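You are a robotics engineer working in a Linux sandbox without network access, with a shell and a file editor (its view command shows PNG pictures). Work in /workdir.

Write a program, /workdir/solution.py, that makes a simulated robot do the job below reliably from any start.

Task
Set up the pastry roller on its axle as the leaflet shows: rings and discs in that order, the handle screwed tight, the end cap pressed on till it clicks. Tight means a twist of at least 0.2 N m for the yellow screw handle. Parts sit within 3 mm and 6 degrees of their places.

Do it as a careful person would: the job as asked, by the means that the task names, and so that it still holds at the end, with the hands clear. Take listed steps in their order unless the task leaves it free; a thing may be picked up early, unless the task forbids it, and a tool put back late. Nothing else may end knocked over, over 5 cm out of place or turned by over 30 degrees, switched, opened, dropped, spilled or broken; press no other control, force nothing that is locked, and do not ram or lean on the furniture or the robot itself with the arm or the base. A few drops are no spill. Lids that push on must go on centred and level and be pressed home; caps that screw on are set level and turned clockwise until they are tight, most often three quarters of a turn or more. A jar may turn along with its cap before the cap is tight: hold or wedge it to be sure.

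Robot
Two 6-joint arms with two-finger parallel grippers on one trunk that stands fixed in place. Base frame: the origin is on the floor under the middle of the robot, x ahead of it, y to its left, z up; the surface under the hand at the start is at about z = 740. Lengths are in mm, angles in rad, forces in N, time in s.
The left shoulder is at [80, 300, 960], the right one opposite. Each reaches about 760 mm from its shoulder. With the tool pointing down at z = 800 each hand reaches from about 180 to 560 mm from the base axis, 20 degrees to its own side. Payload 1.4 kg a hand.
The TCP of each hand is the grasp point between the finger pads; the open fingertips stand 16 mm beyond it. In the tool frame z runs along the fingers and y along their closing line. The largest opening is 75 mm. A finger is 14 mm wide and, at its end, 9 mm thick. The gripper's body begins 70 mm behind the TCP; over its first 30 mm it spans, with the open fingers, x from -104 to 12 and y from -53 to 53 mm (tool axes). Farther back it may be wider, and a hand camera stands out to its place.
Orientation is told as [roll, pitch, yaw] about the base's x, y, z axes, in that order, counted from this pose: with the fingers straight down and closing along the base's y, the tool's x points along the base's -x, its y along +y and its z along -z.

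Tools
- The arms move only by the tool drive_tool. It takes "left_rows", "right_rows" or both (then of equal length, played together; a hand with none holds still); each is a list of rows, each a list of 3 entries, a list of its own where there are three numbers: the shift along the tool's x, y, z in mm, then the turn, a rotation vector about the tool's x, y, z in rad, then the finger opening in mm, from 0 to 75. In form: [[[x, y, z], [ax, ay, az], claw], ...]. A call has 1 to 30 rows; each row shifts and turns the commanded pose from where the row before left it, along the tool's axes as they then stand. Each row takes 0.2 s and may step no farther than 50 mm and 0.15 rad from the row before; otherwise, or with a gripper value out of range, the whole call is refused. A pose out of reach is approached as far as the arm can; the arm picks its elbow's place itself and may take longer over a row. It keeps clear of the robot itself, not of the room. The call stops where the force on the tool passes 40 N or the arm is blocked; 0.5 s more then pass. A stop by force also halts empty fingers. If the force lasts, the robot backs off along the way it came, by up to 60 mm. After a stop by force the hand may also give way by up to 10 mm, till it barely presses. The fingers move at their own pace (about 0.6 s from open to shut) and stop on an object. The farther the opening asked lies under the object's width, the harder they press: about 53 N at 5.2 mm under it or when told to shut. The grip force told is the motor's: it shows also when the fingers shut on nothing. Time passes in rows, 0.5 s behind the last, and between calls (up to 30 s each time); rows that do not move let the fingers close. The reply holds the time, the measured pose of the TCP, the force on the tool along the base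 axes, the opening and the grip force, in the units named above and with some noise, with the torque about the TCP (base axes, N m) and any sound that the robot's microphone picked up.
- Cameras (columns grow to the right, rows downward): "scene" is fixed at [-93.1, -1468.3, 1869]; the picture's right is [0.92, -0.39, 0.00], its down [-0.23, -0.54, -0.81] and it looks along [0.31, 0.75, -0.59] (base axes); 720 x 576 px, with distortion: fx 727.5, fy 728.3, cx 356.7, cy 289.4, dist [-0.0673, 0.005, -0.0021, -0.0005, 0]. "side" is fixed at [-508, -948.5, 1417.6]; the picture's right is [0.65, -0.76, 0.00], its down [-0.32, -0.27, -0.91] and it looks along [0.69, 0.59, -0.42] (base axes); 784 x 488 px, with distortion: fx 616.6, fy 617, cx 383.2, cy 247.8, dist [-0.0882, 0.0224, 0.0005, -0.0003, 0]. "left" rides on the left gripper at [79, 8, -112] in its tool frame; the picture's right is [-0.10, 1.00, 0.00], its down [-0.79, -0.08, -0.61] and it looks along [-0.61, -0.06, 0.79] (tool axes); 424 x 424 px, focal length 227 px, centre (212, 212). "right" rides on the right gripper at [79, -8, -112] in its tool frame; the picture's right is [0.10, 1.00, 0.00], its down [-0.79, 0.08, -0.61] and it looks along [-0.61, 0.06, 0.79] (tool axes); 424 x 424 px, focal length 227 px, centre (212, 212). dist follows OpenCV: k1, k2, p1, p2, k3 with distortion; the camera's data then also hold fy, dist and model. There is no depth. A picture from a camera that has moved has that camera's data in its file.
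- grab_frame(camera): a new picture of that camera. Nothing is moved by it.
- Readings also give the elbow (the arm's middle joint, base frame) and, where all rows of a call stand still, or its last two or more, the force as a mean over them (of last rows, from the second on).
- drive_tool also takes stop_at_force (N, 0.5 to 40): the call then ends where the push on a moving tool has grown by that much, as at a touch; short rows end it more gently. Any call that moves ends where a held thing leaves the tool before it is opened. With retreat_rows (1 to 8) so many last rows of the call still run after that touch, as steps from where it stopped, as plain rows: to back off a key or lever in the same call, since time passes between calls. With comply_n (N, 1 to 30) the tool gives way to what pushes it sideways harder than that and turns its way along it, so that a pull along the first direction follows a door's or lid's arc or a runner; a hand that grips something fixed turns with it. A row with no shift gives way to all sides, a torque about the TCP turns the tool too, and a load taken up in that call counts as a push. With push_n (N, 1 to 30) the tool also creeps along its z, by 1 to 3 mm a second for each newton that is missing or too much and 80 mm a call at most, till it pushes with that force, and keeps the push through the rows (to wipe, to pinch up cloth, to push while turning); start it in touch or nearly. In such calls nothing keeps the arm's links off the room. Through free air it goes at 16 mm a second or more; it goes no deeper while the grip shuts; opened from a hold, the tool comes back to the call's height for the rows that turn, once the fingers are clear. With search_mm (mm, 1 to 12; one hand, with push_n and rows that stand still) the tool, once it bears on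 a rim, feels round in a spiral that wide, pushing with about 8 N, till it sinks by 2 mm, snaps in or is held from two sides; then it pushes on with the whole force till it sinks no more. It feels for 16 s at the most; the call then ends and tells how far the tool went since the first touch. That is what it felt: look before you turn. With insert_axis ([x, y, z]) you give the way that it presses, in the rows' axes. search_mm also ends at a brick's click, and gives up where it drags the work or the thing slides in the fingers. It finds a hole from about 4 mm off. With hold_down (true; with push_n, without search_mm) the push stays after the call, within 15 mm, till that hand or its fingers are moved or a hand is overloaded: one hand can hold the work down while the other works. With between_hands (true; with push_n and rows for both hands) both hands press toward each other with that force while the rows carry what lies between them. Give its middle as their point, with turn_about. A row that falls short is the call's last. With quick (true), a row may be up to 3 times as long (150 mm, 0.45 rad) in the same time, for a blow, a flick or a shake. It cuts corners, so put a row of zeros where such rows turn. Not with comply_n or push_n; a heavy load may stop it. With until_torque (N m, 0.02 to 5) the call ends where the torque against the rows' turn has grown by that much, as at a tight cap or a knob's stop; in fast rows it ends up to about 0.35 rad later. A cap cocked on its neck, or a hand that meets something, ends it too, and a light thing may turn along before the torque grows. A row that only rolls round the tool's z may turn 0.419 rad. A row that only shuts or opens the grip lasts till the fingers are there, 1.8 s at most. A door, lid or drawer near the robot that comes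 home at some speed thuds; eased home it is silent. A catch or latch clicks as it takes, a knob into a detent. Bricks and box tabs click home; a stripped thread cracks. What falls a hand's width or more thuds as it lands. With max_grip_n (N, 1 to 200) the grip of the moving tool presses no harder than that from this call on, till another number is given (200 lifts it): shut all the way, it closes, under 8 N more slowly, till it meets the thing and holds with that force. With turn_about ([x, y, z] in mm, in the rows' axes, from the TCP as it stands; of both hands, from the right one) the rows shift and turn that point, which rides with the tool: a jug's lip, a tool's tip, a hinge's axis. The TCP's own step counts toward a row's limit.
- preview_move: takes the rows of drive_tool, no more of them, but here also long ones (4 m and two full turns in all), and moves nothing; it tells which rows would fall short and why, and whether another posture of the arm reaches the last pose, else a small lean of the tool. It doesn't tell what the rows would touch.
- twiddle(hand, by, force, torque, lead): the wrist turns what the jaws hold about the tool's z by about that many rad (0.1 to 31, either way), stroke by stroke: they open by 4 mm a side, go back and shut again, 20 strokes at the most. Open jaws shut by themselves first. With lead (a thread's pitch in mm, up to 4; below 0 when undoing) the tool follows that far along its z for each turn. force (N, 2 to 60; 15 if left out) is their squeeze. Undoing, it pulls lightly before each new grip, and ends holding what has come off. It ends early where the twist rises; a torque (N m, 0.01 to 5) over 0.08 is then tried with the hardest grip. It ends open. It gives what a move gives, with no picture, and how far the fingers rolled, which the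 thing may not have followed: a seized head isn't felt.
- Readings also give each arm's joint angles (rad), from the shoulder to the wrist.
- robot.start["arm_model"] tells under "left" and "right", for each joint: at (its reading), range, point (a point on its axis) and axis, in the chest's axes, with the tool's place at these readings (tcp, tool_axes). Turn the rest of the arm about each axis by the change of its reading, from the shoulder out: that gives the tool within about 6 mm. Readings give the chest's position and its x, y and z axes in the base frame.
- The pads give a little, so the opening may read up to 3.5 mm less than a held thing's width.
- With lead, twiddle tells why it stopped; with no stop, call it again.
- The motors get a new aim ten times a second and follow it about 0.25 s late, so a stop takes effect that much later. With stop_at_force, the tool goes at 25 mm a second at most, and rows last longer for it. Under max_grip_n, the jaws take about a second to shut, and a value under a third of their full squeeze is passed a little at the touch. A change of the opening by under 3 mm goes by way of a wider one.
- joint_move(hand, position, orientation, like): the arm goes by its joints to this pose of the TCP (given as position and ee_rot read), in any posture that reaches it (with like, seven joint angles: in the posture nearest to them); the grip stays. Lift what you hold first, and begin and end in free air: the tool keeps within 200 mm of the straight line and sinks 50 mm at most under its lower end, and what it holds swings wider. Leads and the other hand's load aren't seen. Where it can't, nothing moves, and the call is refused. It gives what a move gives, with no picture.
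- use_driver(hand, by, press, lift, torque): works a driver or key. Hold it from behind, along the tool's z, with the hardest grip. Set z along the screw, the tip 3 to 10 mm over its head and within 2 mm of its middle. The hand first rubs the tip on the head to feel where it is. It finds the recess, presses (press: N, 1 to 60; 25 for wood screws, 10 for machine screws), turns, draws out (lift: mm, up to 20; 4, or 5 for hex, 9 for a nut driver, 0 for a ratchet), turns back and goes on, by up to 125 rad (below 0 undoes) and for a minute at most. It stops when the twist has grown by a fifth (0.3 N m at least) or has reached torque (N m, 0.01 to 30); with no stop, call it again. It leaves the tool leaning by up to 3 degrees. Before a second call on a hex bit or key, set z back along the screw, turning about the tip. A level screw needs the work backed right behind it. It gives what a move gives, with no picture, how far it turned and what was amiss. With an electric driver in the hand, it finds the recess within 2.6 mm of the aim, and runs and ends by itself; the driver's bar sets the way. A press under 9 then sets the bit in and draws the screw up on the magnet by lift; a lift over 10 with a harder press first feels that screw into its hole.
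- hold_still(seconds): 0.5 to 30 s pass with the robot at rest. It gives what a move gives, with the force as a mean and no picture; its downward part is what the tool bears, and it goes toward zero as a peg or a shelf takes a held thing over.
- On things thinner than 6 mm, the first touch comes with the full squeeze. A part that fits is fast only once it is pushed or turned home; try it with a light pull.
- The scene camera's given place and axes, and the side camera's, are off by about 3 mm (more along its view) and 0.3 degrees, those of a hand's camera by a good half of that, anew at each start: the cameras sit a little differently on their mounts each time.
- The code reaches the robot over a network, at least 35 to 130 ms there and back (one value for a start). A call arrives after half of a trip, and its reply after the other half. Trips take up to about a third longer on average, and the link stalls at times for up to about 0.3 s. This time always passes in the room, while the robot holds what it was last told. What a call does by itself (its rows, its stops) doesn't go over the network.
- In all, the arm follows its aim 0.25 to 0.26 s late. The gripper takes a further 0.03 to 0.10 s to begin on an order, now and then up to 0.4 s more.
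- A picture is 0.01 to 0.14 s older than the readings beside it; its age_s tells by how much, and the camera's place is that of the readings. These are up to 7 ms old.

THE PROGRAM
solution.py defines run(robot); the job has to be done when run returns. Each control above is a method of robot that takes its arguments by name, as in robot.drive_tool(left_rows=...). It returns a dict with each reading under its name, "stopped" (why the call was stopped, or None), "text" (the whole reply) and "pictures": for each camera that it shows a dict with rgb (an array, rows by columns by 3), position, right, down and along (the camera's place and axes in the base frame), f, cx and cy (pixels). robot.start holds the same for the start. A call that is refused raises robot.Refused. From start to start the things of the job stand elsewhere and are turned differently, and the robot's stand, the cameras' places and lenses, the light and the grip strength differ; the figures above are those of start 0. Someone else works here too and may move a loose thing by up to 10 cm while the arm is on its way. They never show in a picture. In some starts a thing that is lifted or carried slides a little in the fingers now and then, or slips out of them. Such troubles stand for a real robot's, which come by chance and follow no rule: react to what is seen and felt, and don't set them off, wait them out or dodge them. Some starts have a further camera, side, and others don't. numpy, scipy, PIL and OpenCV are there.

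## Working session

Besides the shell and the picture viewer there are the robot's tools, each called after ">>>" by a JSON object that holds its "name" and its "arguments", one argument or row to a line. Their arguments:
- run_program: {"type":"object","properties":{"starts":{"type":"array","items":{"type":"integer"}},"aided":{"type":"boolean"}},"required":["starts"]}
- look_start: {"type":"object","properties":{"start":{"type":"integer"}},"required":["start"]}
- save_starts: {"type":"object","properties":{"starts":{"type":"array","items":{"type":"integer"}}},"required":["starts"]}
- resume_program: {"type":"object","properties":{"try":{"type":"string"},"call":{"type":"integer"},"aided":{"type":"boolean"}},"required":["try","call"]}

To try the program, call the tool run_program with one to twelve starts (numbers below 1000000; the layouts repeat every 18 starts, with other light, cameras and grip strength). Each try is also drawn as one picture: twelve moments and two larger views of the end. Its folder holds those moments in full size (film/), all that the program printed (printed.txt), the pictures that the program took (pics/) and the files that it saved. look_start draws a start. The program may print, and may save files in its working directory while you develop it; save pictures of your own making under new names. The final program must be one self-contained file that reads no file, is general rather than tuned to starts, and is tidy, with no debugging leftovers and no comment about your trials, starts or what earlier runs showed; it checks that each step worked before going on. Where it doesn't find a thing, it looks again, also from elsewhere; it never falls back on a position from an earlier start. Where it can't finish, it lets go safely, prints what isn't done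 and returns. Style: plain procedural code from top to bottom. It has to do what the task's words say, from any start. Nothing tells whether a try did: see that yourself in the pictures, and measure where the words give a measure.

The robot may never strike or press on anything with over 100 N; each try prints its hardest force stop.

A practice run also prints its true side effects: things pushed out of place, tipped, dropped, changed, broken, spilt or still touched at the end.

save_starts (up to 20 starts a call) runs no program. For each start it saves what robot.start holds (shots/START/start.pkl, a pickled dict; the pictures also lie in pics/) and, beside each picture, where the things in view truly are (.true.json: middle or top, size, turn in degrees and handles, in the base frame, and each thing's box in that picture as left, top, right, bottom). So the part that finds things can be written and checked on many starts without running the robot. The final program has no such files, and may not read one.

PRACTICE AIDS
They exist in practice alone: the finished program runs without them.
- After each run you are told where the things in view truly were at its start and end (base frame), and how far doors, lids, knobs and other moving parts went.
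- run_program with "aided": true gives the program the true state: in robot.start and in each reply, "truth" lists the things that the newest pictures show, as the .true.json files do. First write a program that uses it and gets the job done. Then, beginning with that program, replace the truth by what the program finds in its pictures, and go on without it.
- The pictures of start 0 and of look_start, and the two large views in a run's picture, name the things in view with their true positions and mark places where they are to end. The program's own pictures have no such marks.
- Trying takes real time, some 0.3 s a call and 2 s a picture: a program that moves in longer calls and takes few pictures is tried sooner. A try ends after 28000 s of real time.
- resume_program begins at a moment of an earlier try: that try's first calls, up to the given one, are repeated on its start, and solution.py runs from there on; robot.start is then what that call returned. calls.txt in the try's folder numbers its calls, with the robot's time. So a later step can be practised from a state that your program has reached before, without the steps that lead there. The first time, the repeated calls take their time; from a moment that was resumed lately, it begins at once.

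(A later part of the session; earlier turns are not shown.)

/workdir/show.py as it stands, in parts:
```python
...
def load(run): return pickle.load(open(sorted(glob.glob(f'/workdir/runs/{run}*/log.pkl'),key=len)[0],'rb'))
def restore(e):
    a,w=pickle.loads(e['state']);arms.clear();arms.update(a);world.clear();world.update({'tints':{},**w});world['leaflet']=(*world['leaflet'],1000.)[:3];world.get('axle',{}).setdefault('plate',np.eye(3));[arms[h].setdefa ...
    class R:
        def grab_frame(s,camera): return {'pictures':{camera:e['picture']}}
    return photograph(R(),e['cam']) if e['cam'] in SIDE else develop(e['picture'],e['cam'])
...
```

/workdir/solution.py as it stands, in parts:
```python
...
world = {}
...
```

```bash
cd /workdir; cp final_033.py solution.py; python3 ev.py 040 | cut -c1-330; grep -n "on axle" runs/040_start1000/say.txt | tail -4; grep -n "left" -A2 runs/040_start1013/say.txt | grep "bearing" | head -12; grep -n "PLAN\|DRAG\|SEARCH" runs/040_start1013/say.txt | tail -5 | cut -c1-160
cat > t78.py <<'E'
from show import *
tiles=[]
for a in sys.argv[1:]:
    run,n=a.split(':');L=load(run)
    es=[e for e in L['log'] if e['n']>=int(n)][:1] if n.isdigit() else [e for e in L['log'] if e['cam']==n[:-1]][int(n[-1]):][:1]
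    e=es[0];v=restore(e);m=v['masks'];p=e['picture'];col=np.zeros(p['rgb'].shape,np.uint8);print(a,e['n'],world['gains'].get(e['cam'],1)*world['greying'][e['cam']])
    for k,cc in dict(grey=(120,120,120),table=(0,160,160),wood=(140,80,30),yellow=(255,255,0),orange=(255,120,0),green=(0,255,0),blue=(0,0,255),white=(255,255,255)).items(): col[m[k]>0]=cc
    tiles.append(np.vstack([p['rgb'][:300],col[:300]]))
cv2.imwrite('v/a.png',np.hstack(tiles)[...,::-1])
E
grep -n "on axle" -B8 runs/040_start1000/say.txt | grep picture | tail -3
```

```text
040_start1000 SEARCH-orange SEARCH-orange wR wR dR oR dR gR dR bR dR wR <267 axle [-3.  0.  3.] 0.54> <269 axle [-2. -2.  6.] 0.85> <271 axle [-1. -0.  3.] 0.56> wR <273 seen 6mm 0.31> SEARCH-white SEARCH-white SEARCH-white SEARCH-white SEARCH-white SEARCH-white SEARCH-white SEARCH-white SEARCH-white SEARCH-white SEARCH-white SE
040_start1008 wR dR oR dR gR dR bR dR wR hR h h sp8.5 thr-6 sp8.2 T0.39 cR h h h h h h h snap15 | call 431 real 1553 cpu 136.
040_start1009 wR dR <63 slid 5mm 0.01rad 0.88> oL oL dR dR gR dR bL bL dL wL <268 axle [ 0. -0.  4.] 0.89> hR hR h sp8.5 thr-8 sp7.2 T0.31 T0.66 <401 axle [ 0.  4. -1.] 0.81> cL cL snap15 | call 435 real 1954 cpu 223.
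040_start1010 wR dR DRAG <90 seen 12mm 0.74> oR <100 gripoff 3mm 0.09rad 0.92> <[108] NOTE ["stopped in row 7 (right hand): the force on the tool changed by as much as was asked; the commanded pose now lies on > dR s gR dR bL bL dR dR wR hL hL <291 slid 7mm 0.01rad 0.96> sp7.1 thr-7 sp5.8 T0.48 cR cR <[525] NOTE ['stopped in row
040_start1011 wR dR oL oL oR oR dR gL gL dR dR bR dL dL s wL s hR hR <299 seen 8mm 0.19> SEARCH-handle hR <303 seen 8mm 0.95> h h h h h h h h sp7.5 thr-5 sp7.6 T0.51 <483 axle [ 2.  3. -1.] 0.86> cR snap15 | call 508 real 2095 cpu 237.
040_start1012 SEARCH-blue wR dR oR <97 axle [-1. -0.  3.] 0.85> dR <108 gripoff 3mm 0.03rad 0.99> gL gL dL s bL dL wL s hR hR h sp8.9 thr-7 sp8.0 T0.23 T0.53 cR snap15 | call 432 real 1805 cpu 206.
040_start1013 wR dR oR dR DRAG | call 172 real 936. cpu 141.
040_start1074 wR dR oR dR gL gL <145 seen 2mm 0.07> gL dR dR bL bL dR dR wL wL hL h sp8.5 thr-7 sp8.0 T0.51 cL snap15 | call 428 real 1915 cpu 222.
040_start1076 wR dR oR <103 axle [-1. -1.  2.] 0.80> dR gR dR bL bL dL wL hR hR h sp7.9 thr-6 <313 slid 4mm 0.02rad 0.81> sp7.3 T0.40 cL cL snap15 | call 449 real 1919 cpu 233.
040_start1077 wR dR oL oL s s s s h s h <151 axle [-1.  1.  3.] 0.79> dL s gL s dL bL dL* dR dR wR hL hL <317 seen 2mm 0.11> hL h h sp8.0 thr-7 sp8.1 T0.31 T0.41 cR cR snap15 | call 484 real 2028 cpu 245.
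040_start168 wR dR oR dR gR dR bR dR wR hR sp7.7 thr-8 sp7.0 T0.37 cR snap15 | call 380 real 1508 cpu 131.
040_start169 SEARCH-blue gR* wR dR DRAG <112 seen 12mm 0.79> oR dR gR dR bR s dR wR hR <276 no room> hL* hL h sp5.7 thr-8 sp5.4 T0.30 T0.57 cR cR snap15 | call 576 real 2093 cpu 238.
499:  on axle disc [ 0.24 -0.44 -0.24] [-0.02  0.01  1.  ] 0.91 1
525:  on axle white [-2.59  0.26  3.17] [-0.    0.01  1.  ] 0.54 7
530:  on axle white [-1.78 -2.28  5.59] [-0.11 -0.07  0.99] 0.85 1
535:  on axle white [-0.81 -0.17  3.06] [-0. -0.  1.] 0.56 7
252-  bearing [ 3.32 -1.39  4.61] [ 3.24  1.47 -1.98] [0.13 0.32 0.53 0.61] [15, 88, 80]
255-  bearing [ 6.18  4.66 -7.81] [ 4.55 -0.5  -1.88] [0.56 0.44 0.98 0.9 ] [81, 370, 374]
259-  bearing [-6.23 -4.5  -5.76] [ 0.58 -0.68  0.31] [0.17 0.54 0.71 0.66] [223, 233, 229]
262-  bearing [-1.22  1.52 -0.59] [ 0.84 -2.24 -0.37] [0.11 0.47 0.61 0.51] [135, 143, 142]
265-  bearing [-9.31  2.43 -1.02] [-0.5  -2.4   0.47] [0.07 0.46 0.7  0.35] [146, 139, 146]
268-  bearing [ 0.81  6.86 -3.28] [-1.85 -0.11 -0.16] [0.07 0.   0.74 0.25] [92, 91, 87]
271-  bearing [-4.55  1.23 -2.99] [-0.19 -1.09 -0.14] [0.14 0.59 0.37 0.63] [209, 209, 208]
274-  bearing [-1.54  0.7  -1.9 ] [-0.44 -1.16 -0.44] [0.2  0.36 0.68 0.71] [189, 180, 191]
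277-  bearing [-4.1  -0.56 -2.13] [ 0.08 -2.04  0.12] [0.38 0.47 0.82 0.5 ] [256, 258, 251]
281-  bearing [ 1.01  1.39 -2.94] [-0.37  0.24  0.01] [0.16 0.52 0.86 0.55] [250, 251, 252]
284-  bearing [ 2.81 -2.17  4.33] [ 0.81  0.29 -0.37] [0.1  0.44 0.75 0.46] [135, 115, 135]
287-  bearing [ 2.71 -1.43 -0.12] [ 0.13  0.17 -0.35] [0.05 0.51 0.56 0.18] [109, 114, 120]
137:PLAN white [425.22   0.85 756.  ] ('right', np.float64(0.16546692860395085), np.float64(0.5235987755982988), None)
164:PLAN disc [303.93  -1.63 756.  ] ('right', np.float64(1.061287905342375), np.float64(0.5235987755982988), None)
191:PLAN orange [ 450.84 -141.58  740.  ] ('right', np.float64(0.5596145248230636), np.float64(0.5235987755982988), None)
218:PLAN disc [484.88  60.82 756.  ] ('right', np.float64(0.022931968630847233), np.float64(0.5235987755982988), None)
248:DRAG left [672.43 -42.97 740.  ] [-44.08  60.68   0.  ] [ 0.56 -0.59 -0.59] 0.23864973672275833
524- [267] picture right
527- [269] picture right
532- [271] picture right
```

```bash
cd /workdir && ls && wc -l src/*.py && diff -q solution.py final_033.py; diff -r src src_033 | head -150
```

```text
__pycache__
ba.py
build.py
cal.pkl
cal.py
cal2.py
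cal3.py
cams.pkl
cmp.py
col.py
core.py
core_old.py
core_st.py
dev.py
devtail.py
e1.py
e2.py
e3.py
e4.py
e5.py
e6.py
e7.py
e8.py
e9.py
ed.py
errs.pkl
ev.py
final_029.py
final_033.py
fr.py
kin.py
kin0.py
lg.sh
mont.py
pics
probeD.pkl
replay.py
runs
s1.py
shots
show.py
solution.py
src
src_022
src_025
src_029
src_030
src_032
src_033
src_v015
start0
stress.txt
t1.py
t10.py
t11.py
t12.py
t13.py
t14.py
t15.py
t16.py
t17.py
t18.py
t19.py
t2.py
t20.py
t21.py
t22.py
t23.py
t24.py
t25.py
t26.py
t27.py
t28.py
t29.py
t3.py
t30.py
t31.py
t32.py
t33.py
t34.py
t35.py
t36.py
t37.py
t38.py
t39.py
t4.py
t40.py
t41.py
t42.py
t43.py
t44.py
t45.py
t46.py
t47.py
t48.py
t49.py
t5.py
t50.py
t51.py
t52.py
t53.py
t54.py
t55.py
t56.py
t57.py
t58.py
t59.py
t6.py
t60.py
t61.py
t62.py
t63.py
t64.py
t65.py
t66.py
t67.py
t68.py
t69.py
t7.py
t70.py
t71.py
t72.py
t73.py
t74.py
t75.py
t76.py
t77.py
t78.py
t8.py
t9.py
v
vis0.py
x1.py
x10.py
x2.py
x3.py
x4.py
x5.py
x6.py
x7.py
x8.py
x9.py
  178 src/a_geometry.py
    4 src/a_zdev.py
  276 src/b_motion.py
  276 src/c_vision.py
  250 src/d_survey.py
  212 src/e_looking.py
  586 src/f_handling.py
  151 src/g_screwing.py
   56 src/h_job.py
 1989 total
diff -r src/c_vision.py src_033/c_vision.py
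26,33d25
< def greying(picture):
<     """Gains that undo a camera's colour cast and exposure: they make its picture of the room mid grey on the whole."""
<     raw = picture["rgb"].astype(np.float32) + 2
<     level = np.median(raw[..., 1])
<     lit = raw[raw[..., 1] >= level / 2]
<     return np.median(lit[:, 1:2] / lit, 0) * 162 / level
< 
< 
40,41c32,33
<     warm = np.where((warm > -0.47) & (abs(mild - 0.015) < 0.165) & (raw[..., 1] > 80), warm, 1)
<     table = warm < min(np.percentile(warm, 2.5) + 0.1, 0)
---
>     warm = np.where((warm > -0.45) & (mild > -0.03) & (mild < 0.3) & (raw[..., 1] > 70), warm, 1)
>     table = warm < min(np.percentile(warm, 2.5) + 0.1, 0.02)
51,52c43,44
<     """Turn a picture into a view: colours balanced, burnt-out channels made good, and sorted into masks."""
<     raw = (picture["rgb"].astype(np.float32) + 2) * world["greying"][camera]
---
>     """Turn a picture into a view: colours balanced and sorted into masks."""
>     raw = picture["rgb"].astype(np.float32) + 2
54d45
<     image = np.where(picture["rgb"] > 250, image.max(-1, keepdims=True), image)
diff -r src/h_job.py src_033/h_job.py
22,23c22
<                   "fixed cameras": sorted(set(robot.start["pictures"]) - set(SIDE)),
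<                   "greying": {camera: greying(picture) for camera, picture in robot.start["pictures"].items()}})
---
>                   "fixed cameras": sorted(set(robot.start["pictures"]) - set(SIDE))})
```

```bash
cd /workdir && cat src/c_vision.py
```

```text
# ---------------------------------------------------------------- pictures

def colour_masks(image):
    red, green, blue = np.moveaxis(image, -1, 0)
    warm, mild, value = np.log(red / green), np.log(green / blue), image.max(-1)
    grey = (abs(warm - 0.01) < 0.09) & (abs(mild - 0.01) < 0.14)
    masks = {
        "yellow": (mild > 0.7) & (warm < 0.12 + 0.16 * mild) & (warm > -0.1) & (value > 45),
        "orange": (warm > 0.42) & (mild > 0.45) & (warm > 0.2 + 0.2 * mild) & (value > 60),
        "green": (warm < -0.25) & (mild > 0.38) & (value > 25),
        "blue": (mild < -0.2) & (warm < -0.2) & (value > 30),
        "white": grey & (value > 125),
        "grey": grey & (value > 45),
        "black": (value < 85) & (abs(warm) < 0.25) & (abs(mild) < 0.25),
        "wood": (warm > 0.13) & (warm < 0.5) & (mild > 0.15) & (mild < 0.62) & (value > 45),
        "table": (warm < -0.09) & (warm > -0.3) & (mild > -0.06) & (mild < 0.22) & (value > 70),
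    }
    return {name: mask.astype(np.float32) for name, mask in masks.items()}


def axes_of(picture):
    u, _, v = np.linalg.svd(np.array([picture["right"], picture["down"], picture["along"]]).T)
    return u @ v


def greying(picture):
    """Gains that undo a camera's colour cast and exposure: they make its picture of the room mid grey on the whole."""
    raw = picture["rgb"].astype(np.float32) + 2
    level = np.median(raw[..., 1])
    lit = raw[raw[..., 1] >= level / 2]
    return np.median(lit[:, 1:2] / lit, 0) * 162 / level


def balance(raw, camera):
    """Gains that give the table top its mint colour.

    It is the greenest large patch of pale pixels. Where it is not in view, the camera's last gains are kept.
    """
    warm, mild = np.log(raw[..., 0] / raw[..., 1]), np.log(raw[..., 1] / raw[..., 2])
    warm = np.where((warm > -0.47) & (abs(mild - 0.015) < 0.165) & (raw[..., 1] > 80), warm, 1)
    table = warm < min(np.percentile(warm, 2.5) + 0.1, 0)
    if table.mean() > 0.04:
        tints = world["tints"].setdefault(camera, [])
        tints.append(np.median(warm[table]))
        if tints[-1] < np.percentile(tints, 25) + 0.05:
            world["gains"][camera] = np.float32([142, 170, 162]) / np.median(raw[table], 0)
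    return world["gains"].get(camera, np.float32(1))


def develop(picture, camera):
    """Turn a picture into a view: colours balanced, burnt-out channels made good, and sorted into masks."""
    raw = (picture["rgb"].astype(np.float32) + 2) * world["greying"][camera]
    image = raw * balance(raw[::2, ::2], camera)
    image = np.where(picture["rgb"] > 250, image.max(-1, keepdims=True), image)
    return {"image": image, "masks": colour_masks(image), "p": np.array(picture["position"], float),
            "R": axes_of(picture), "f": np.array([picture["f"], picture.get("fy", picture["f"])]),
            "centre": np.array([picture["cx"], picture["cy"]]) - 0.5,
            "dist": np.array(picture.get("dist", np.zeros(5)), float), "in_front": []}


def project(view, points):
    local = (points - view["p"]) @ view["R"]
    flat = local[..., :2] / np.maximum(local[..., 2:], 5)
    if view["dist"].any():
        (k1, k2, p1, p2, k3), x, y = view["dist"], flat[..., 0], flat[..., 1]
        r = np.minimum(x * x + y * y, 2)
        stretch = 1 + r * (k1 + r * (k2 + r * k3))
        flat = np.stack([x * stretch + 2 * p1 * x * y + p2 * (r + 2 * x * x),
                         y * stretch + p1 * (r + 2 * y * y) + 2 * p2 * x * y], -1)
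    return view["centre"] + view["f"] * flat


def back_project(view, pixels, z):
    flat = cv2.undistortPoints(((pixels - view["centre"]) / view["f"])[:, None], np.eye(3), view["dist"])[:, 0]
    rays = np.c_[flat, np.ones(len(flat))] @ view["R"].T
    return view["p"] + rays * ((z - view["p"][2]) / np.minimum(rays[:, 2:], -1e-3))


def sample(image, pixels):
    grid = pixels.reshape(-1, pixels.shape[-2], 2).astype(np.float32)
    values = [cv2.remap(image, grid[i:i + 30000], None, cv2.INTER_LINEAR) for i in range(0, len(grid), 30000)]
    return np.concatenate(values).reshape(pixels.shape[:-1] + image.shape[2:])


def in_picture(view, pixels, border=4):
    size = np.array(view["image"].shape[1::-1])
    return ((pixels > border) & (pixels < size - 1 - border)).all(-1)


# ---------------------------------------------------------------- shapes

def ring_shape(colour, face, radius, bevel):
    return [(colour, np.vstack([drum(face, 0, 18), drum(radius, bevel, 18 - bevel)]))]


FINGERTIP = np.array([[6.5, 0, 14.5], [6.5, 2.5, 14.5], [-5, 0, 15.4], [7.1, 0, -12], [7.1, 6.7, -12], [-26.7, 0, -12]])
FINGER = np.vstack([FINGERTIP, [[x, y, -66] for x in (-68, 12) for y in (0, 34)]])
PALM = np.array([[x, y, z] for x in (-104, 14) for y in (-72, 72) for z in (-100, -64)], float)


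def finger_pair(finger, opening):
    return [(finger + [0, opening / 2, 0]) * [1, side, 1] for side in (-1, 1)]


# Each kind of thing as convex pieces with their colours, standing on its own origin.
SHAPES = {
    "white": [("white", circle(28.2, 9.7))],
    "disc": [("yellow", drum(13, 0, 10))]
            + [("yellow", drum(9.5, 4.1, 6.5, 24) + centre) for centre in circle(16.75, 0, 12)],
    "orange": ring_shape("orange", 20.6, 23.2, 1.5),
    "green": ring_shape("green", 21.2, 23.5, 2.3),
    "blue": ring_shape("blue", 21.3, 23.8, 1.5),
    "handle": [("yellow", np.vstack([drum(16.2, 0, 6), drum(17, 0.8, 5.2)])),
               ("yellow", drum(13.9, 6, 57, 6)), ("yellow", drum(4.5, 57, 64))],
    "cap": [("black", np.vstack([drum(13.6, 0, 13), circle(10, 15.7)]))],
    "fingertips": [("black", tip) for tip in finger_pair(FINGERTIP, 75)],
    "board": [("wood", slab(121.75, 1.2, 7))],
    "plate": [("any", slab(1, 0, 1) * PLATE)],
    "column": [("grey", drum(24, 0, 70))],
    "axle": [("yellow", drum(16.6, 69.6, AXLE_SEAT)), ("yellow", drum(12.9, 45, 69.6)),
             ("any", drum(5.9, AXLE_SEAT, 185)), ("any", drum(3.5, 185, AXLE_TIP))],
}
SHAPES.update({"close " + kind: SHAPES[kind] + [("any", circle(6.8, HEIGHT[kind]))] for kind in ORDER})
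SHAPES.update({"close white": [("any", drum(27.8, 0.4, 9.6)), ("any", circle(27.8, 9.7)), ("any", circle(6.8, 10))],
               "close handle": SHAPES["handle"], "close cap": SHAPES["cap"]})
SYMMETRY = {"disc": np.pi / 6, "handle": np.pi / 3}


def new_thing(kind, p, yaw=0.0):
    return {"kind": kind, "p": np.array(p, float), "R": about(2, yaw)}


def pieces(thing):
    shape = thing.get("shape") or SHAPES[thing["kind"]]
    return [(colour, thing["p"] + points @ thing["R"].T) for colour, points in shape]


def paint(canvas, view, points, value):
    pixels = np.clip(project(view, points), -3000, 3000)
    cv2.fillConvexPoly(canvas, cv2.convexHull(np.int32(np.round(pixels * 16))), value, shift=4)


def outline(view, points):
    """Points along a convex piece's outline, two pixels apart, with their outward normals."""
    pixels = project(view, points)
    first = cv2.convexHull(pixels.astype(np.float32), returnPoints=False).ravel()
    second = np.append(first[1:], first[0])
    sides = pixels[second] - pixels[first]
    lengths = norm(sides)
    ends = np.append(0, np.cumsum(lengths))
    places = np.arange(1, ends[-1], max(2, ends[-1] / 500))
    k = np.searchsorted(ends, places) - 1
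    share = ((places - ends[k]) / lengths[k])[:, None]
    normals = sides[k, ::-1] * [1, -1] / lengths[k, None]
    return points[first[k]] * (1 - share) + points[second[k]] * share, normals


def visible_outlines(view, things, others):
    """The stretches of the things' outlines that nothing known hides: {(index, colour): (points, normals)}."""
    layers = [(norm(points.mean(0) - view["p"]) + 1e4 * (thing["kind"] == "board"), index, colour, points)
              for index, thing in enumerate(things + others) for colour, points in pieces(thing)
              if ((points - view["p"]) @ view["R"][:, 2]).min() > 15]
    layers.sort(key=lambda layer: -layer[0])
    canvas = np.full(view["image"].shape[:2], -1, np.int32)
    for rank, points in enumerate([layer[3] for layer in layers] + view["in_front"]):
        paint(canvas, view, points, min(rank, len(layers)))
    colours = np.array([layer[2] for layer in layers] + ["", ""])
    stretches = {}
    for rank, (_, index, colour, points) in enumerate(layers):
        if index < len(things):
            points, normals = outline(view, points)
            stretches.setdefault((index, colour), []).append(np.c_[points, normals, np.full(len(points), rank)])
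    found = {}
    for (index, colour), table in stretches.items():
        points, normals, rank = np.split(np.vstack(table), [3, 5], 1)
        pixels, rank = project(view, points), rank[:, 0]
        free = in_picture(view, pixels)
        for step in (1.6, 3):
            column, row = np.int32(np.round(pixels + step * normals) * free[:, None]).T
            beyond = canvas[row, column]
            free &= (beyond <= rank) & ((colours[beyond] != colour) | (beyond == rank) | (colour == "any"))
        if free.any():
            found[index, colour] = points[free], normals[free]
    return found


def find_edges(view, colour, pixels, normals, reach):
    """How far along each normal the edge of this colour lies, and whether there is one."""
    steps = np.arange(-reach - 2.5, reach + 2.6, 0.5)
    line = pixels[:, None] + steps[:, None] * normals[:, None]
    profile, rows, k = sample(view["image"], line), np.arange(len(line)), np.arange(5, len(steps) - 5)
    contrast = np.minimum(norm(profile[:, k - 2] - profile[:, k + 2]) / 22, 1.2)
    contrast += 0.002 * norm(profile[:, k - 1] - profile[:, k + 1])
    if colour != "any":
        total = np.c_[np.zeros(len(line)), np.cumsum(sample(view["masks"][colour], line), 1)]
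        coloured = (total[:, k] - total[:, k - 5] - total[:, k + 6] + total[:, k + 1]) / 5
        contrast = 0.6 * (contrast + coloured) if view.get("close up") else coloured
    best = np.argmax(contrast - 0.25 * abs(steps[k]) / reach, 1)
    window = profile[rows[:, None], k[best, None] + np.arange(-5, 6)]
    found = contrast[rows, best] > 0.6
    if colour == "wood":  # the board's side is dark, so only the table's green is told from it
        found &= colour_masks(window[:, -2:].mean(1) + 1)["table"] > 0
        window = window @ [[-0.8], [1], [0]]
    inside, outside = window[:, :2].mean(1), window[:, -2:].mean(1)
    jump = inside - outside
    share = np.einsum("nsc,nc->ns", window - outside[:, None], jump) / (norm(jump)[:, None] ** 2 + 1)
    offsets = steps[k[best]] - 2.75 + 0.5 * np.clip(share, 0, 1).sum(1)
    return offsets, found & (norm(jump) > 12) & in_picture(view, pixels + offsets[:, None] * normals)


def nudged(body, change):
    return {**body, "p": body["p"] + change[:3], "R": rotation(change[3:]) @ body["R"]}


def align(view, things, spreads, camera_spread=0.0, others=(), reaches=(6, 4, 2.5, 2)):
    """Fit the things and the camera to the picture's edges.

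    A spread is a 6 x 6 matrix, or its diagonal, that tells how far a body may shift and turn.
    Gives the fitted view (with the count of matched edge points as its support), the fitted things,
    the share of each outline that was matched, and the covariance.
    """
    prior = np.zeros((6 * len(things) + 7,) * 2)
    for i, spread in enumerate([camera_spread, *spreads]):
        prior[6 * i:6 * i + 6, 6 * i:6 * i + 6] = spread if np.ndim(spread) == 2 else np.eye(6) * spread
    prior[-1, -1] = 0.25
    x, information = np.zeros(len(prior)), np.eye(len(prior))
    matched, expected = np.zeros(len(things)), np.zeros(len(things))

    def bodies():
        change = (prior @ x)[:-1].reshape(-1, 6)
        return nudged(view, change[0]), [nudged(thing, c) for thing, c in zip(things, change[1:])]

    for reach in reaches:
        seen, placed = bodies()
        rows, misses, owners = [np.zeros((0, len(x)))], [np.zeros(0)], [np.zeros(0, int)]
        expected[:] = 0
        for (index, colour), (points, normals) in visible_outlines(seen, placed, list(others)).items():
            pixels = project(seen, points)
            offsets, found = find_edges(seen, colour, pixels, normals, reach)
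            slope = 10 * turned(project(seen, points[:, None] + 0.1 * np.eye(3)) - pixels[:, None], normals)
            row = np.zeros((len(points), len(x)))
            row[:, :6] = -np.c_[slope, np.cross(points - seen["p"], slope)]
            row[:, 6 * index + 6:6 * index + 12] = np.c_[slope, np.cross(points - placed[index]["p"], slope)]
            row[:, -1] = 1
            rows.append(row[found] @ prior)
            misses.append(offsets[found])
            owners.append(np.full(found.sum(), index))
            expected[index] += len(points)
        rows, misses, owners = np.vstack(rows), np.concatenate(misses), np.concatenate(owners)
        misses = misses + rows[:, :-1] @ x[:-1]
        for scale in (reach, reach / 2, reach / 3, reach / 3):
            weights = 1 / (1 + ((misses - rows @ x) / scale) ** 2) / max(0.8, reach / 3) ** 2
            information = np.eye(len(x)) + rows.T @ (rows * weights[:, None])
            x = np.linalg.solve(information, rows.T @ (weights * misses))
        matched = np.bincount(owners, abs(misses - rows @ x) < 1, len(things))
    seen, placed = bodies()
    covariance = prior @ np.linalg.inv(information) @ prior.T
    return {**seen, "support": matched.sum()}, placed, matched / np.maximum(expected, 12), covariance


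def fit_thing(view, thing, spread, others=(), reaches=(8, 5, 3, 2, 2)):
    """Fit one thing, trying its lobes or corners both ways. Gives the thing and the share matched."""
    turns = (0, SYMMETRY[thing["kind"]] / 2) if thing["kind"] in SYMMETRY else (0,)
    fits = [align(view, [{**thing, "R": thing["R"] @ about(2, turn)}], [spread], 0.0, others, reaches)
            for turn in turns]
    best = max(fits, key=lambda fit: fit[2][0])
    return best[1][0], best[2][0]


def fit_closely(view, part, spread, others=(), reaches=(3, 2, 2)):
    """Fit a part that is nearly in place, also by its hole and by edges that gloss or shade has paled."""
    model = {**part, "kind": "close " + part["kind"]}
    _, (fitted,), (share,), _ = align({**view, "close up": True}, [model], [spread], 0.0, others, reaches)
    return {**fitted, "kind": part["kind"], "score": share}
```

```bash
cd /workdir && python3 t78.py 040_start1000:267 040_start1000:269 040_start1013:left0 040_start1013:left2; cat t78.py; cat x10.py
```

```text
040_start1000:267 267 [0.7  0.68 0.74]
040_start1000:269 269 [0.67 0.66 0.71]
040_start1013:left0 122 [0.61 0.69 0.86]
040_start1013:left2 126 [0.6  0.68 0.84]
from show import *
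tiles=[]
for a in sys.argv[1:]:
    run,n=a.split(':');L=load(run)
    es=[e for e in L['log'] if e['n']>=int(n)][:1] if n.isdigit() else [e for e in L['log'] if e['cam']==n[:-1]][int(n[-1]):][:1]
    e=es[0];v=restore(e);m=v['masks'];p=e['picture'];col=np.zeros(p['rgb'].shape,np.uint8);print(a,e['n'],world['gains'].get(e['cam'],1)*world['greying'][e['cam']])
    for k,cc in dict(grey=(120,120,120),table=(0,160,160),wood=(140,80,30),yellow=(255,255,0),orange=(255,120,0),green=(0,255,0),blue=(0,0,255),white=(255,255,255)).items(): col[m[k]>0]=cc
    tiles.append(np.vstack([p['rgb'][:300],col[:300]]))
cv2.imwrite('v/a.png',np.hstack(tiles)[...,::-1])

_MODES={(96.1, -1181.0, 1662.9): 'over', (119.6, -1102.5, 1757.4): 'over', (647.4, -499.6, 1513.6): 'under', (698.3, -416.2, 1631.1): 'blur', (877.1, -854.2, 1716.4): 'noise', (-140.8, -1042.1, 1981.1): 'blue', (473.2, -744.0, 1407.6): 'overwarm'}
def _distort(mode,pic,level):
    x=pic['rgb'].astype(np.float32);rng=np.random.default_rng(int(x.sum())%9999)
    if mode=='over': x*=235/level
    if mode=='overwarm': x*=215/level*np.float32([1.12,1,0.92])
    if mode=='under': x=x*70/level+rng.normal(0,0.9,x.shape)
    if mode=='blur': x=cv2.GaussianBlur(x,(0,0),1.0)
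    if mode=='noise': x+=rng.normal(0,3,x.shape)
    if mode=='blue': x*=np.float32([0.78,1,1.17])
    return {**pic,'rgb':np.uint8(np.clip(np.round(x),0,255))}
class _Bent:
    def __init__(s,r):
        s.r=r;s.Refused=r.Refused;P=r.start['pictures']
        s.mode=_MODES.get(tuple(np.round(P['scene']['position'],1).tolist()));print('mode',s.mode)
        s.level={c:np.median(p['rgb'][...,1]) for c,p in P.items()}
        s.start={**r.start,'pictures':{c:_distort(s.mode,p,s.level[c]) for c,p in P.items()}}
    def grab_frame(s,camera):
        r=s.r.grab_frame(camera=camera);return {**r,'pictures':{camera:_distort(s.mode,r['pictures'][camera],s.level[camera])}}
    def __getattr__(s,n): return getattr(s.r,n)
_plain=run
def run(robot): _plain(_Bent(robot))
```

```bash
cd /workdir && cat src/e_looking.py src/h_job.py
```

```text
# ---------------------------------------------------------------- looking with the hands

def place_camera(hand, view):
    """Put a hand's view where the arm model has it, with the hand and its load in the foreground."""
    arm = arms[hand]
    view["p"], view["R"] = camera_pose(hand, view["q"], view["play"], arm["errors"])
    p, R, _ = forward(hand, link_angles(view["q"], view["play"], arm["errors"]), arm["errors"])
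    near = finger_pair(FINGER, arm["width"]) + [PALM]
    if arm["held"]:
        held = arm["held"]
        near.append(held["p"] + drum(RADIUS[held["kind"]] + 1, -1, HEIGHT[held["kind"]] + 1) @ held["R"].T)
    view["in_front"] = [p + points @ R.T for points in near]
    return view


def photograph(robot, hand):
    view = develop(robot.grab_frame(camera=hand)["pictures"][hand], hand)
    place, axes = arms[hand]["told"]
    R = view["R"] @ axes.T
    view.update(q=inverse(hand, view["p"] - R @ place, R, AS_READ), play=arms[hand]["play"])
    return place_camera(hand, view)


def from_the_tool(hand, view):
    """The same view in the tool's own frame."""
    return {**view, "p": arms[hand]["camera"][0], "R": arms[hand]["camera"][1], "in_front": []}


def find_fingertips(hand, views):
    """Correct the camera's place on the hand by where it sees the open fingertips."""
    tips = [new_thing("fingertips", [0, 0, 0])]
    fits = [align(from_the_tool(hand, view), tips, [0.0], [2, 2, 2, 0, 0, 0], (), (8, 5, 3, 2)) for view in views]
    best = max(fits, key=lambda fit: fit[2][0])[0]
    arms[hand]["camera"] = best["p"], best["R"]


def turn_onto_board(view):
    """Turn a roughly placed camera until the board lies where the picture shows it."""
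    board, steps = world["board"], np.linspace(-1, 1, 9)
    square = np.array([[x, y, 0] for x in steps for y in steps])
    rim = square[abs(square).max(1) == 1]
    inner, outer = 108 * square + BOARD_TOP * UP, np.vstack([140 * rim, 160 * rim])
    wood = cv2.blur(view["masks"]["wood"] + view["masks"]["yellow"] - view["masks"]["table"], (5, 5))
    nods, rolls = np.arange(-0.22, 0.23, 0.02), np.arange(-0.15, 0.16, 0.05)
    turns = np.array([rotation(view["R"] @ [a, b, c]) for a in nods for b in nods for c in rolls])
    inner, outer = (sample(wood, project(view, (board["p"] + points @ board["R"].T - view["p"]) @ turns + view["p"]))
                    for points in (inner, outer))
    return {**view, "R": turns[np.argmax(inner.mean(1) - 0.7 * outer.mean(1))] @ view["R"]}


def refit_arm(hand):
    """Fit the arm's errors, and the axle's place, to all camera poses that its pictures have shown."""
    arm = arms[hand]
    q, play, p, R, axle, weights = map(np.array, zip(*arm["sightings"]))
    anchor = world["axle"]["p"][:2] if "axle" in world else np.zeros(2)

    def misfit(x):
        model_p, model_R = camera_pose(hand, q, play, x[2:] * ERROR_SPREAD)
        miss = np.c_[model_p - p, rotation_vector(model_R @ np.swapaxes(R, 1, 2)), anchor + 10 * x[:2] - axle]
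        return np.r_[turned(weights, miss).ravel(), x]

    x = least_squares(misfit, np.r_[0, 0, arm["errors"] / ERROR_SPREAD], loss="soft_l1", f_scale=2, max_nfev=12).x
    say("  refit", len(q), misfit(x)[8 * len(q) - 8:8 * len(q)], "rms %.2f" % misfit(x)[:-26].std())  #D
    arm["errors"] = x[2:] * ERROR_SPREAD
    if "axle" in world:
        world["axle"] = {**world["axle"], "p": np.r_[anchor + 10 * x[:2], TABLE_Z]}


def landmarks():
    """The things on which a camera's pose is measured, how far each may be off, and what else may hide them."""
    things, others = [world["board"]] + fixtures(), []
    spreads = [0.0, [6, 6, 0, 0, 0, 0]][:len(things)]
    for part in world["parts"]:
        peg = pegs()[np.argmin(norm(pegs() - part["p"]))]
        if part["level"] and norm(peg - part["p"]) < 4 and part["kind"] == "disc" and "disc" not in world["moved"]:
            things.append({**part, "p": peg})
            spreads.append([0.2, 0.2, 0, 0, 0, 0.03])
        else:
            others.append(part)
    return things, spreads, others


def measure(view, experience):
    """Where a view shows its camera and the axle to be, with the weights of these figures; None if it cannot tell.

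    The fewer pictures the arm model rests on, the farther from its forecast the camera is sought.
    """
    things, spreads, others = landmarks()
    fits = [align(view, things, spreads, [5] * 3 + [0.02] * 3, others, (5, 3, 2, 2))]
    for rough in [view] + ([turn_onto_board(view)] if experience < 12 else []):
        rough = align(rough, things, [0.0] * len(things), [20] * 3 + [0.08] * 3, others, (16, 12, 8, 6, 4))[0]
        fit = align(rough, things, spreads, [15] * 3 + [0.05] * 3, others, (4, 3, 2, 2))
        if experience < 3 or (fit[0]["support"] > 1.15 * fits[0][0]["support"] + 20 and fit[2].max() > 0.55):
            fits.append(fit)
    seen, fitted, shares, covariance = max(fits[experience < 3:], key=lambda fit: fit[0]["support"])
    say("  bearing", seen["p"] - view["p"], rotation_vector(seen["R"] @ view["R"].T) * 57.3, shares, [int(f[0]["support"]) for f in fits])  #D
    if shares[0] < 0.25 and (experience < 3 or shares.max() < 0.55):
        return None
    chosen = np.r_[0:6, 12, 13] if "axle" in world else np.r_[0:8]
    noise = covariance[np.ix_(chosen, chosen)] * 2 + np.diag([0.35] * 3 + [0.0015] * 3 + [0.2] * 2) ** 2
    weights = np.linalg.inv(np.linalg.cholesky(noise))
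    weights[6:] *= "axle" in world and shares[1] > 0.45
    axle = fitted[1]["p"][:2] if "axle" in world else np.zeros(2)
    return view["q"], view["play"], seen["p"], seen["R"], axle, weights


def take_bearing(hand, view):
    """Learn more about the arm's errors from a view of the board or the axle, and place the view anew."""
    sighting = measure(view, len(arms[hand]["sightings"]))
    if sighting:
        arms[hand]["sightings"].append(sighting)
        refit_arm(hand)
        place_camera(hand, view)


def plate_axes(views, p):
    """How the plate at this place is turned: so that it matches the most edges in the views."""
    def support(yaw):
        plate, column = new_thing("plate", p, yaw), new_thing("column", p)
        return sum(align(view, [plate], [[1, 1, 0, 0, 0, 0]], 0.0, [column], (2,))[0]["support"] for view in views)

    return about(2, max(np.arange(0, np.pi, 0.06), key=support))


def find_axle(views):
    """The axle as the yellow collar and rod that fit best in several views at once."""
    best = (0.3, None)
    for view in views:
        for _, p in spot(view, "axle", TABLE_Z)[:3]:
            axle, shares = new_thing("axle", p), []
            for other, spread in zip([view] + views, [8] + [2] * len(views)):
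                _, (axle,), (share,), _ = align(other, [axle], [[spread, spread, 0, 0, 0, 0]])
                shares.append(share)
            score = np.mean(sorted(shares[1:])[-3:])
            say("  axle?", axle["p"], np.array(shares))  #D
            if score > best[0]:
                best = (score, axle)
    return best[1] and {**best[1], "plate": plate_axes(views, best[1]["p"])}


def outward(hand, p):
    """The heading from an arm's shoulder to a place."""
    return np.arctan2(p[1] - 300 * SIDE[hand], p[0] - 60)


def viewpoints(hand, target, near, far, count=900):
    """Free postures from which the hand's camera has the target in the upper half of its picture."""
    arm, draw = arms[hand], np.random.default_rng(len(arms[hand]["sightings"])).uniform
    R = attitude(outward(hand, target) + draw(-1, 1, count), draw(-0.15, 0.75, count))
    rays = np.c_[draw(-0.3, 0.3, count), draw(-0.5, -0.15, count), np.ones(count)]
    rays *= (draw(near, far, count) / norm(rays))[:, None]
    rays = turned(R, rays @ arm["camera"][1].T)
    q = inverse(hand, target - rays - R @ arm["camera"][0], R, arm["errors"])
    usable = (clearance(hand, q, 75, floor=TABLE_Z + 40) > usual_margin(hand) + 4) & (q[:, 2] > 0.65)
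    if world["stack"] and norm((target - world["axle"]["p"])[:2]) > 45:
        sight = target - np.linspace(0, 1, 20)[:, None, None] * rays - world["axle"]["p"]
        usable &= ((norm(sight[..., :2]) > 45) | (sight[..., 2] > AXLE_TIP + 50)).all(0)
    return q[usable]


def look_at(robot, hand, target, near, far, unlike=()):
    """Take a picture of a place from a posture that is near at hand, or else unlike the given ones."""
    options = viewpoints(hand, target, near, far)
    merit = -norm(options - arms[hand]["q"])
    if len(unlike):
        merit = 0.2 * merit + norm((options[:, None] - np.array(unlike)) * [2, 1.5, 1.5, 1, 1, 0.7]).min(1)
    for goal in options[np.argsort(-merit)[:4]]:
        if travel(robot, hand, goal):
            view = photograph(robot, hand)
            if len(arms[hand]["sightings"]) == 0:
                find_fingertips(hand, [view])
            take_bearing(hand, view)
            return view
    return None


def calibrate(robot, hand):
    """Learn where the hand truly is from pictures of the board and the axle, and find the parts on the way."""
    arm, views, known = arms[hand], [], world["parts"]

    def look(target, near, far):
        view = look_at(robot, hand, target, near, far, [view["q"] for view in views])
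        views.extend([view] if view else [])

    def review():
        """Go through all pictures again with what is known by now. True once the axle is found."""
        find_fingertips(hand, views)
        for _ in range(2):
            sightings = [measure(place_camera(hand, view), len(arm["sightings"])) for view in views]
            arm["sightings"] = list(filter(None, sightings)) or arm["sightings"]
            refit_arm(hand)
            if not world["stack"] and (axle := find_axle([place_camera(hand, view) for view in views])):
                world["axle"] = axle
        world["parts"] = [dict(part) for part in known]
        for view in views:
            update_parts(place_camera(hand, view))
        return "axle" in world

    for attempt in range(24):
        if len(arm["sightings"]) >= 4 and review():
            break
        aside = 170 * heading(np.float64(2.4 * attempt)) * (len(arm["sightings"]) >= 4)
        look(world["board"]["p"] + aside, 330, 560)
    else:
        raise Unfinished(f"the {hand} hand's camera does not find the board and the axle")
    for _ in range(4):
        look(world["board"]["p"], 190, 300)
        look((world["axle"]["p"] + 0.4 * world["board"]["p"]) / 1.4 + 30 * UP, 240, 380)
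    review()
    return views



# ---------------------------------------------------------------- the job

def first_look(robot):
    """Find the board and the leaflet behind it, trying one camera after another. Gives the view that shows them."""
    for camera in 2 * (world["fixed cameras"] + list(SIDE)):
        view = develop(robot.grab_frame(camera=camera)["pictures"][camera], camera)
        score, world["board"] = find_board(view)
        if score > 0.7:
            world["leaflet"] = find_leaflet(view)
            mark_bare(view)
            return view
    raise Unfinished("the peg board is not to be found")


def survey(robot):
    """Find the board roughly, then the axle and all parts with a hand's camera."""
    world.clear()
    world.update({"parts": [], "stack": [], "wanted": ORDER + ["handle", "cap"], "moved": set(), "last seen": {},
                  "at work": None, "heard": "", "tints": {}, "gains": {}, "bare": np.zeros(TABLE_GRID.shape[:2], bool),
                  "fixed cameras": sorted(set(robot.start["pictures"]) - set(SIDE)),
                  "greying": {camera: greying(picture) for camera, picture in robot.start["pictures"].items()}})
    for hand in SIDE:
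        meet_arm(robot.start, hand)
    view = first_look(robot)
    make_room(robot, "right")
    refine_leaflet([view] + calibrate(robot, "right"))
    for kind in HEIGHT:
        if is_missing(kind):
            search(robot, kind)
    for p in world["parts"]: say(p["kind"], p["p"], "%.2f" % p["score"], p["level"])  #D


def stand_back(robot):
    """Set down what a hand still holds and take both arms clear of the work."""
    for hand in SIDE if world["at work"] else ():
        try:
            put_aside(robot, hand)
            park(robot, hand)
        except robot.Refused as trouble:
            print(f"The {hand} arm stays where it is: {trouble}.")


def run(robot):
    try:
        survey(robot)
        for kind in ORDER + ["handle", "cap"]:
            _save("a_%d" % len(world["stack"]), robot)  #D
            rescue_parts(robot)
            mount(robot, kind)
        print("The roller is set up.")
    except (Unfinished, robot.Refused) as trouble:
        say(_tb.format_exc())  #D
        print(f"Not finished: {trouble}. Still to go on: {', '.join(NAMES[kind] for kind in world['wanted'])}.")
    stand_back(robot)
```

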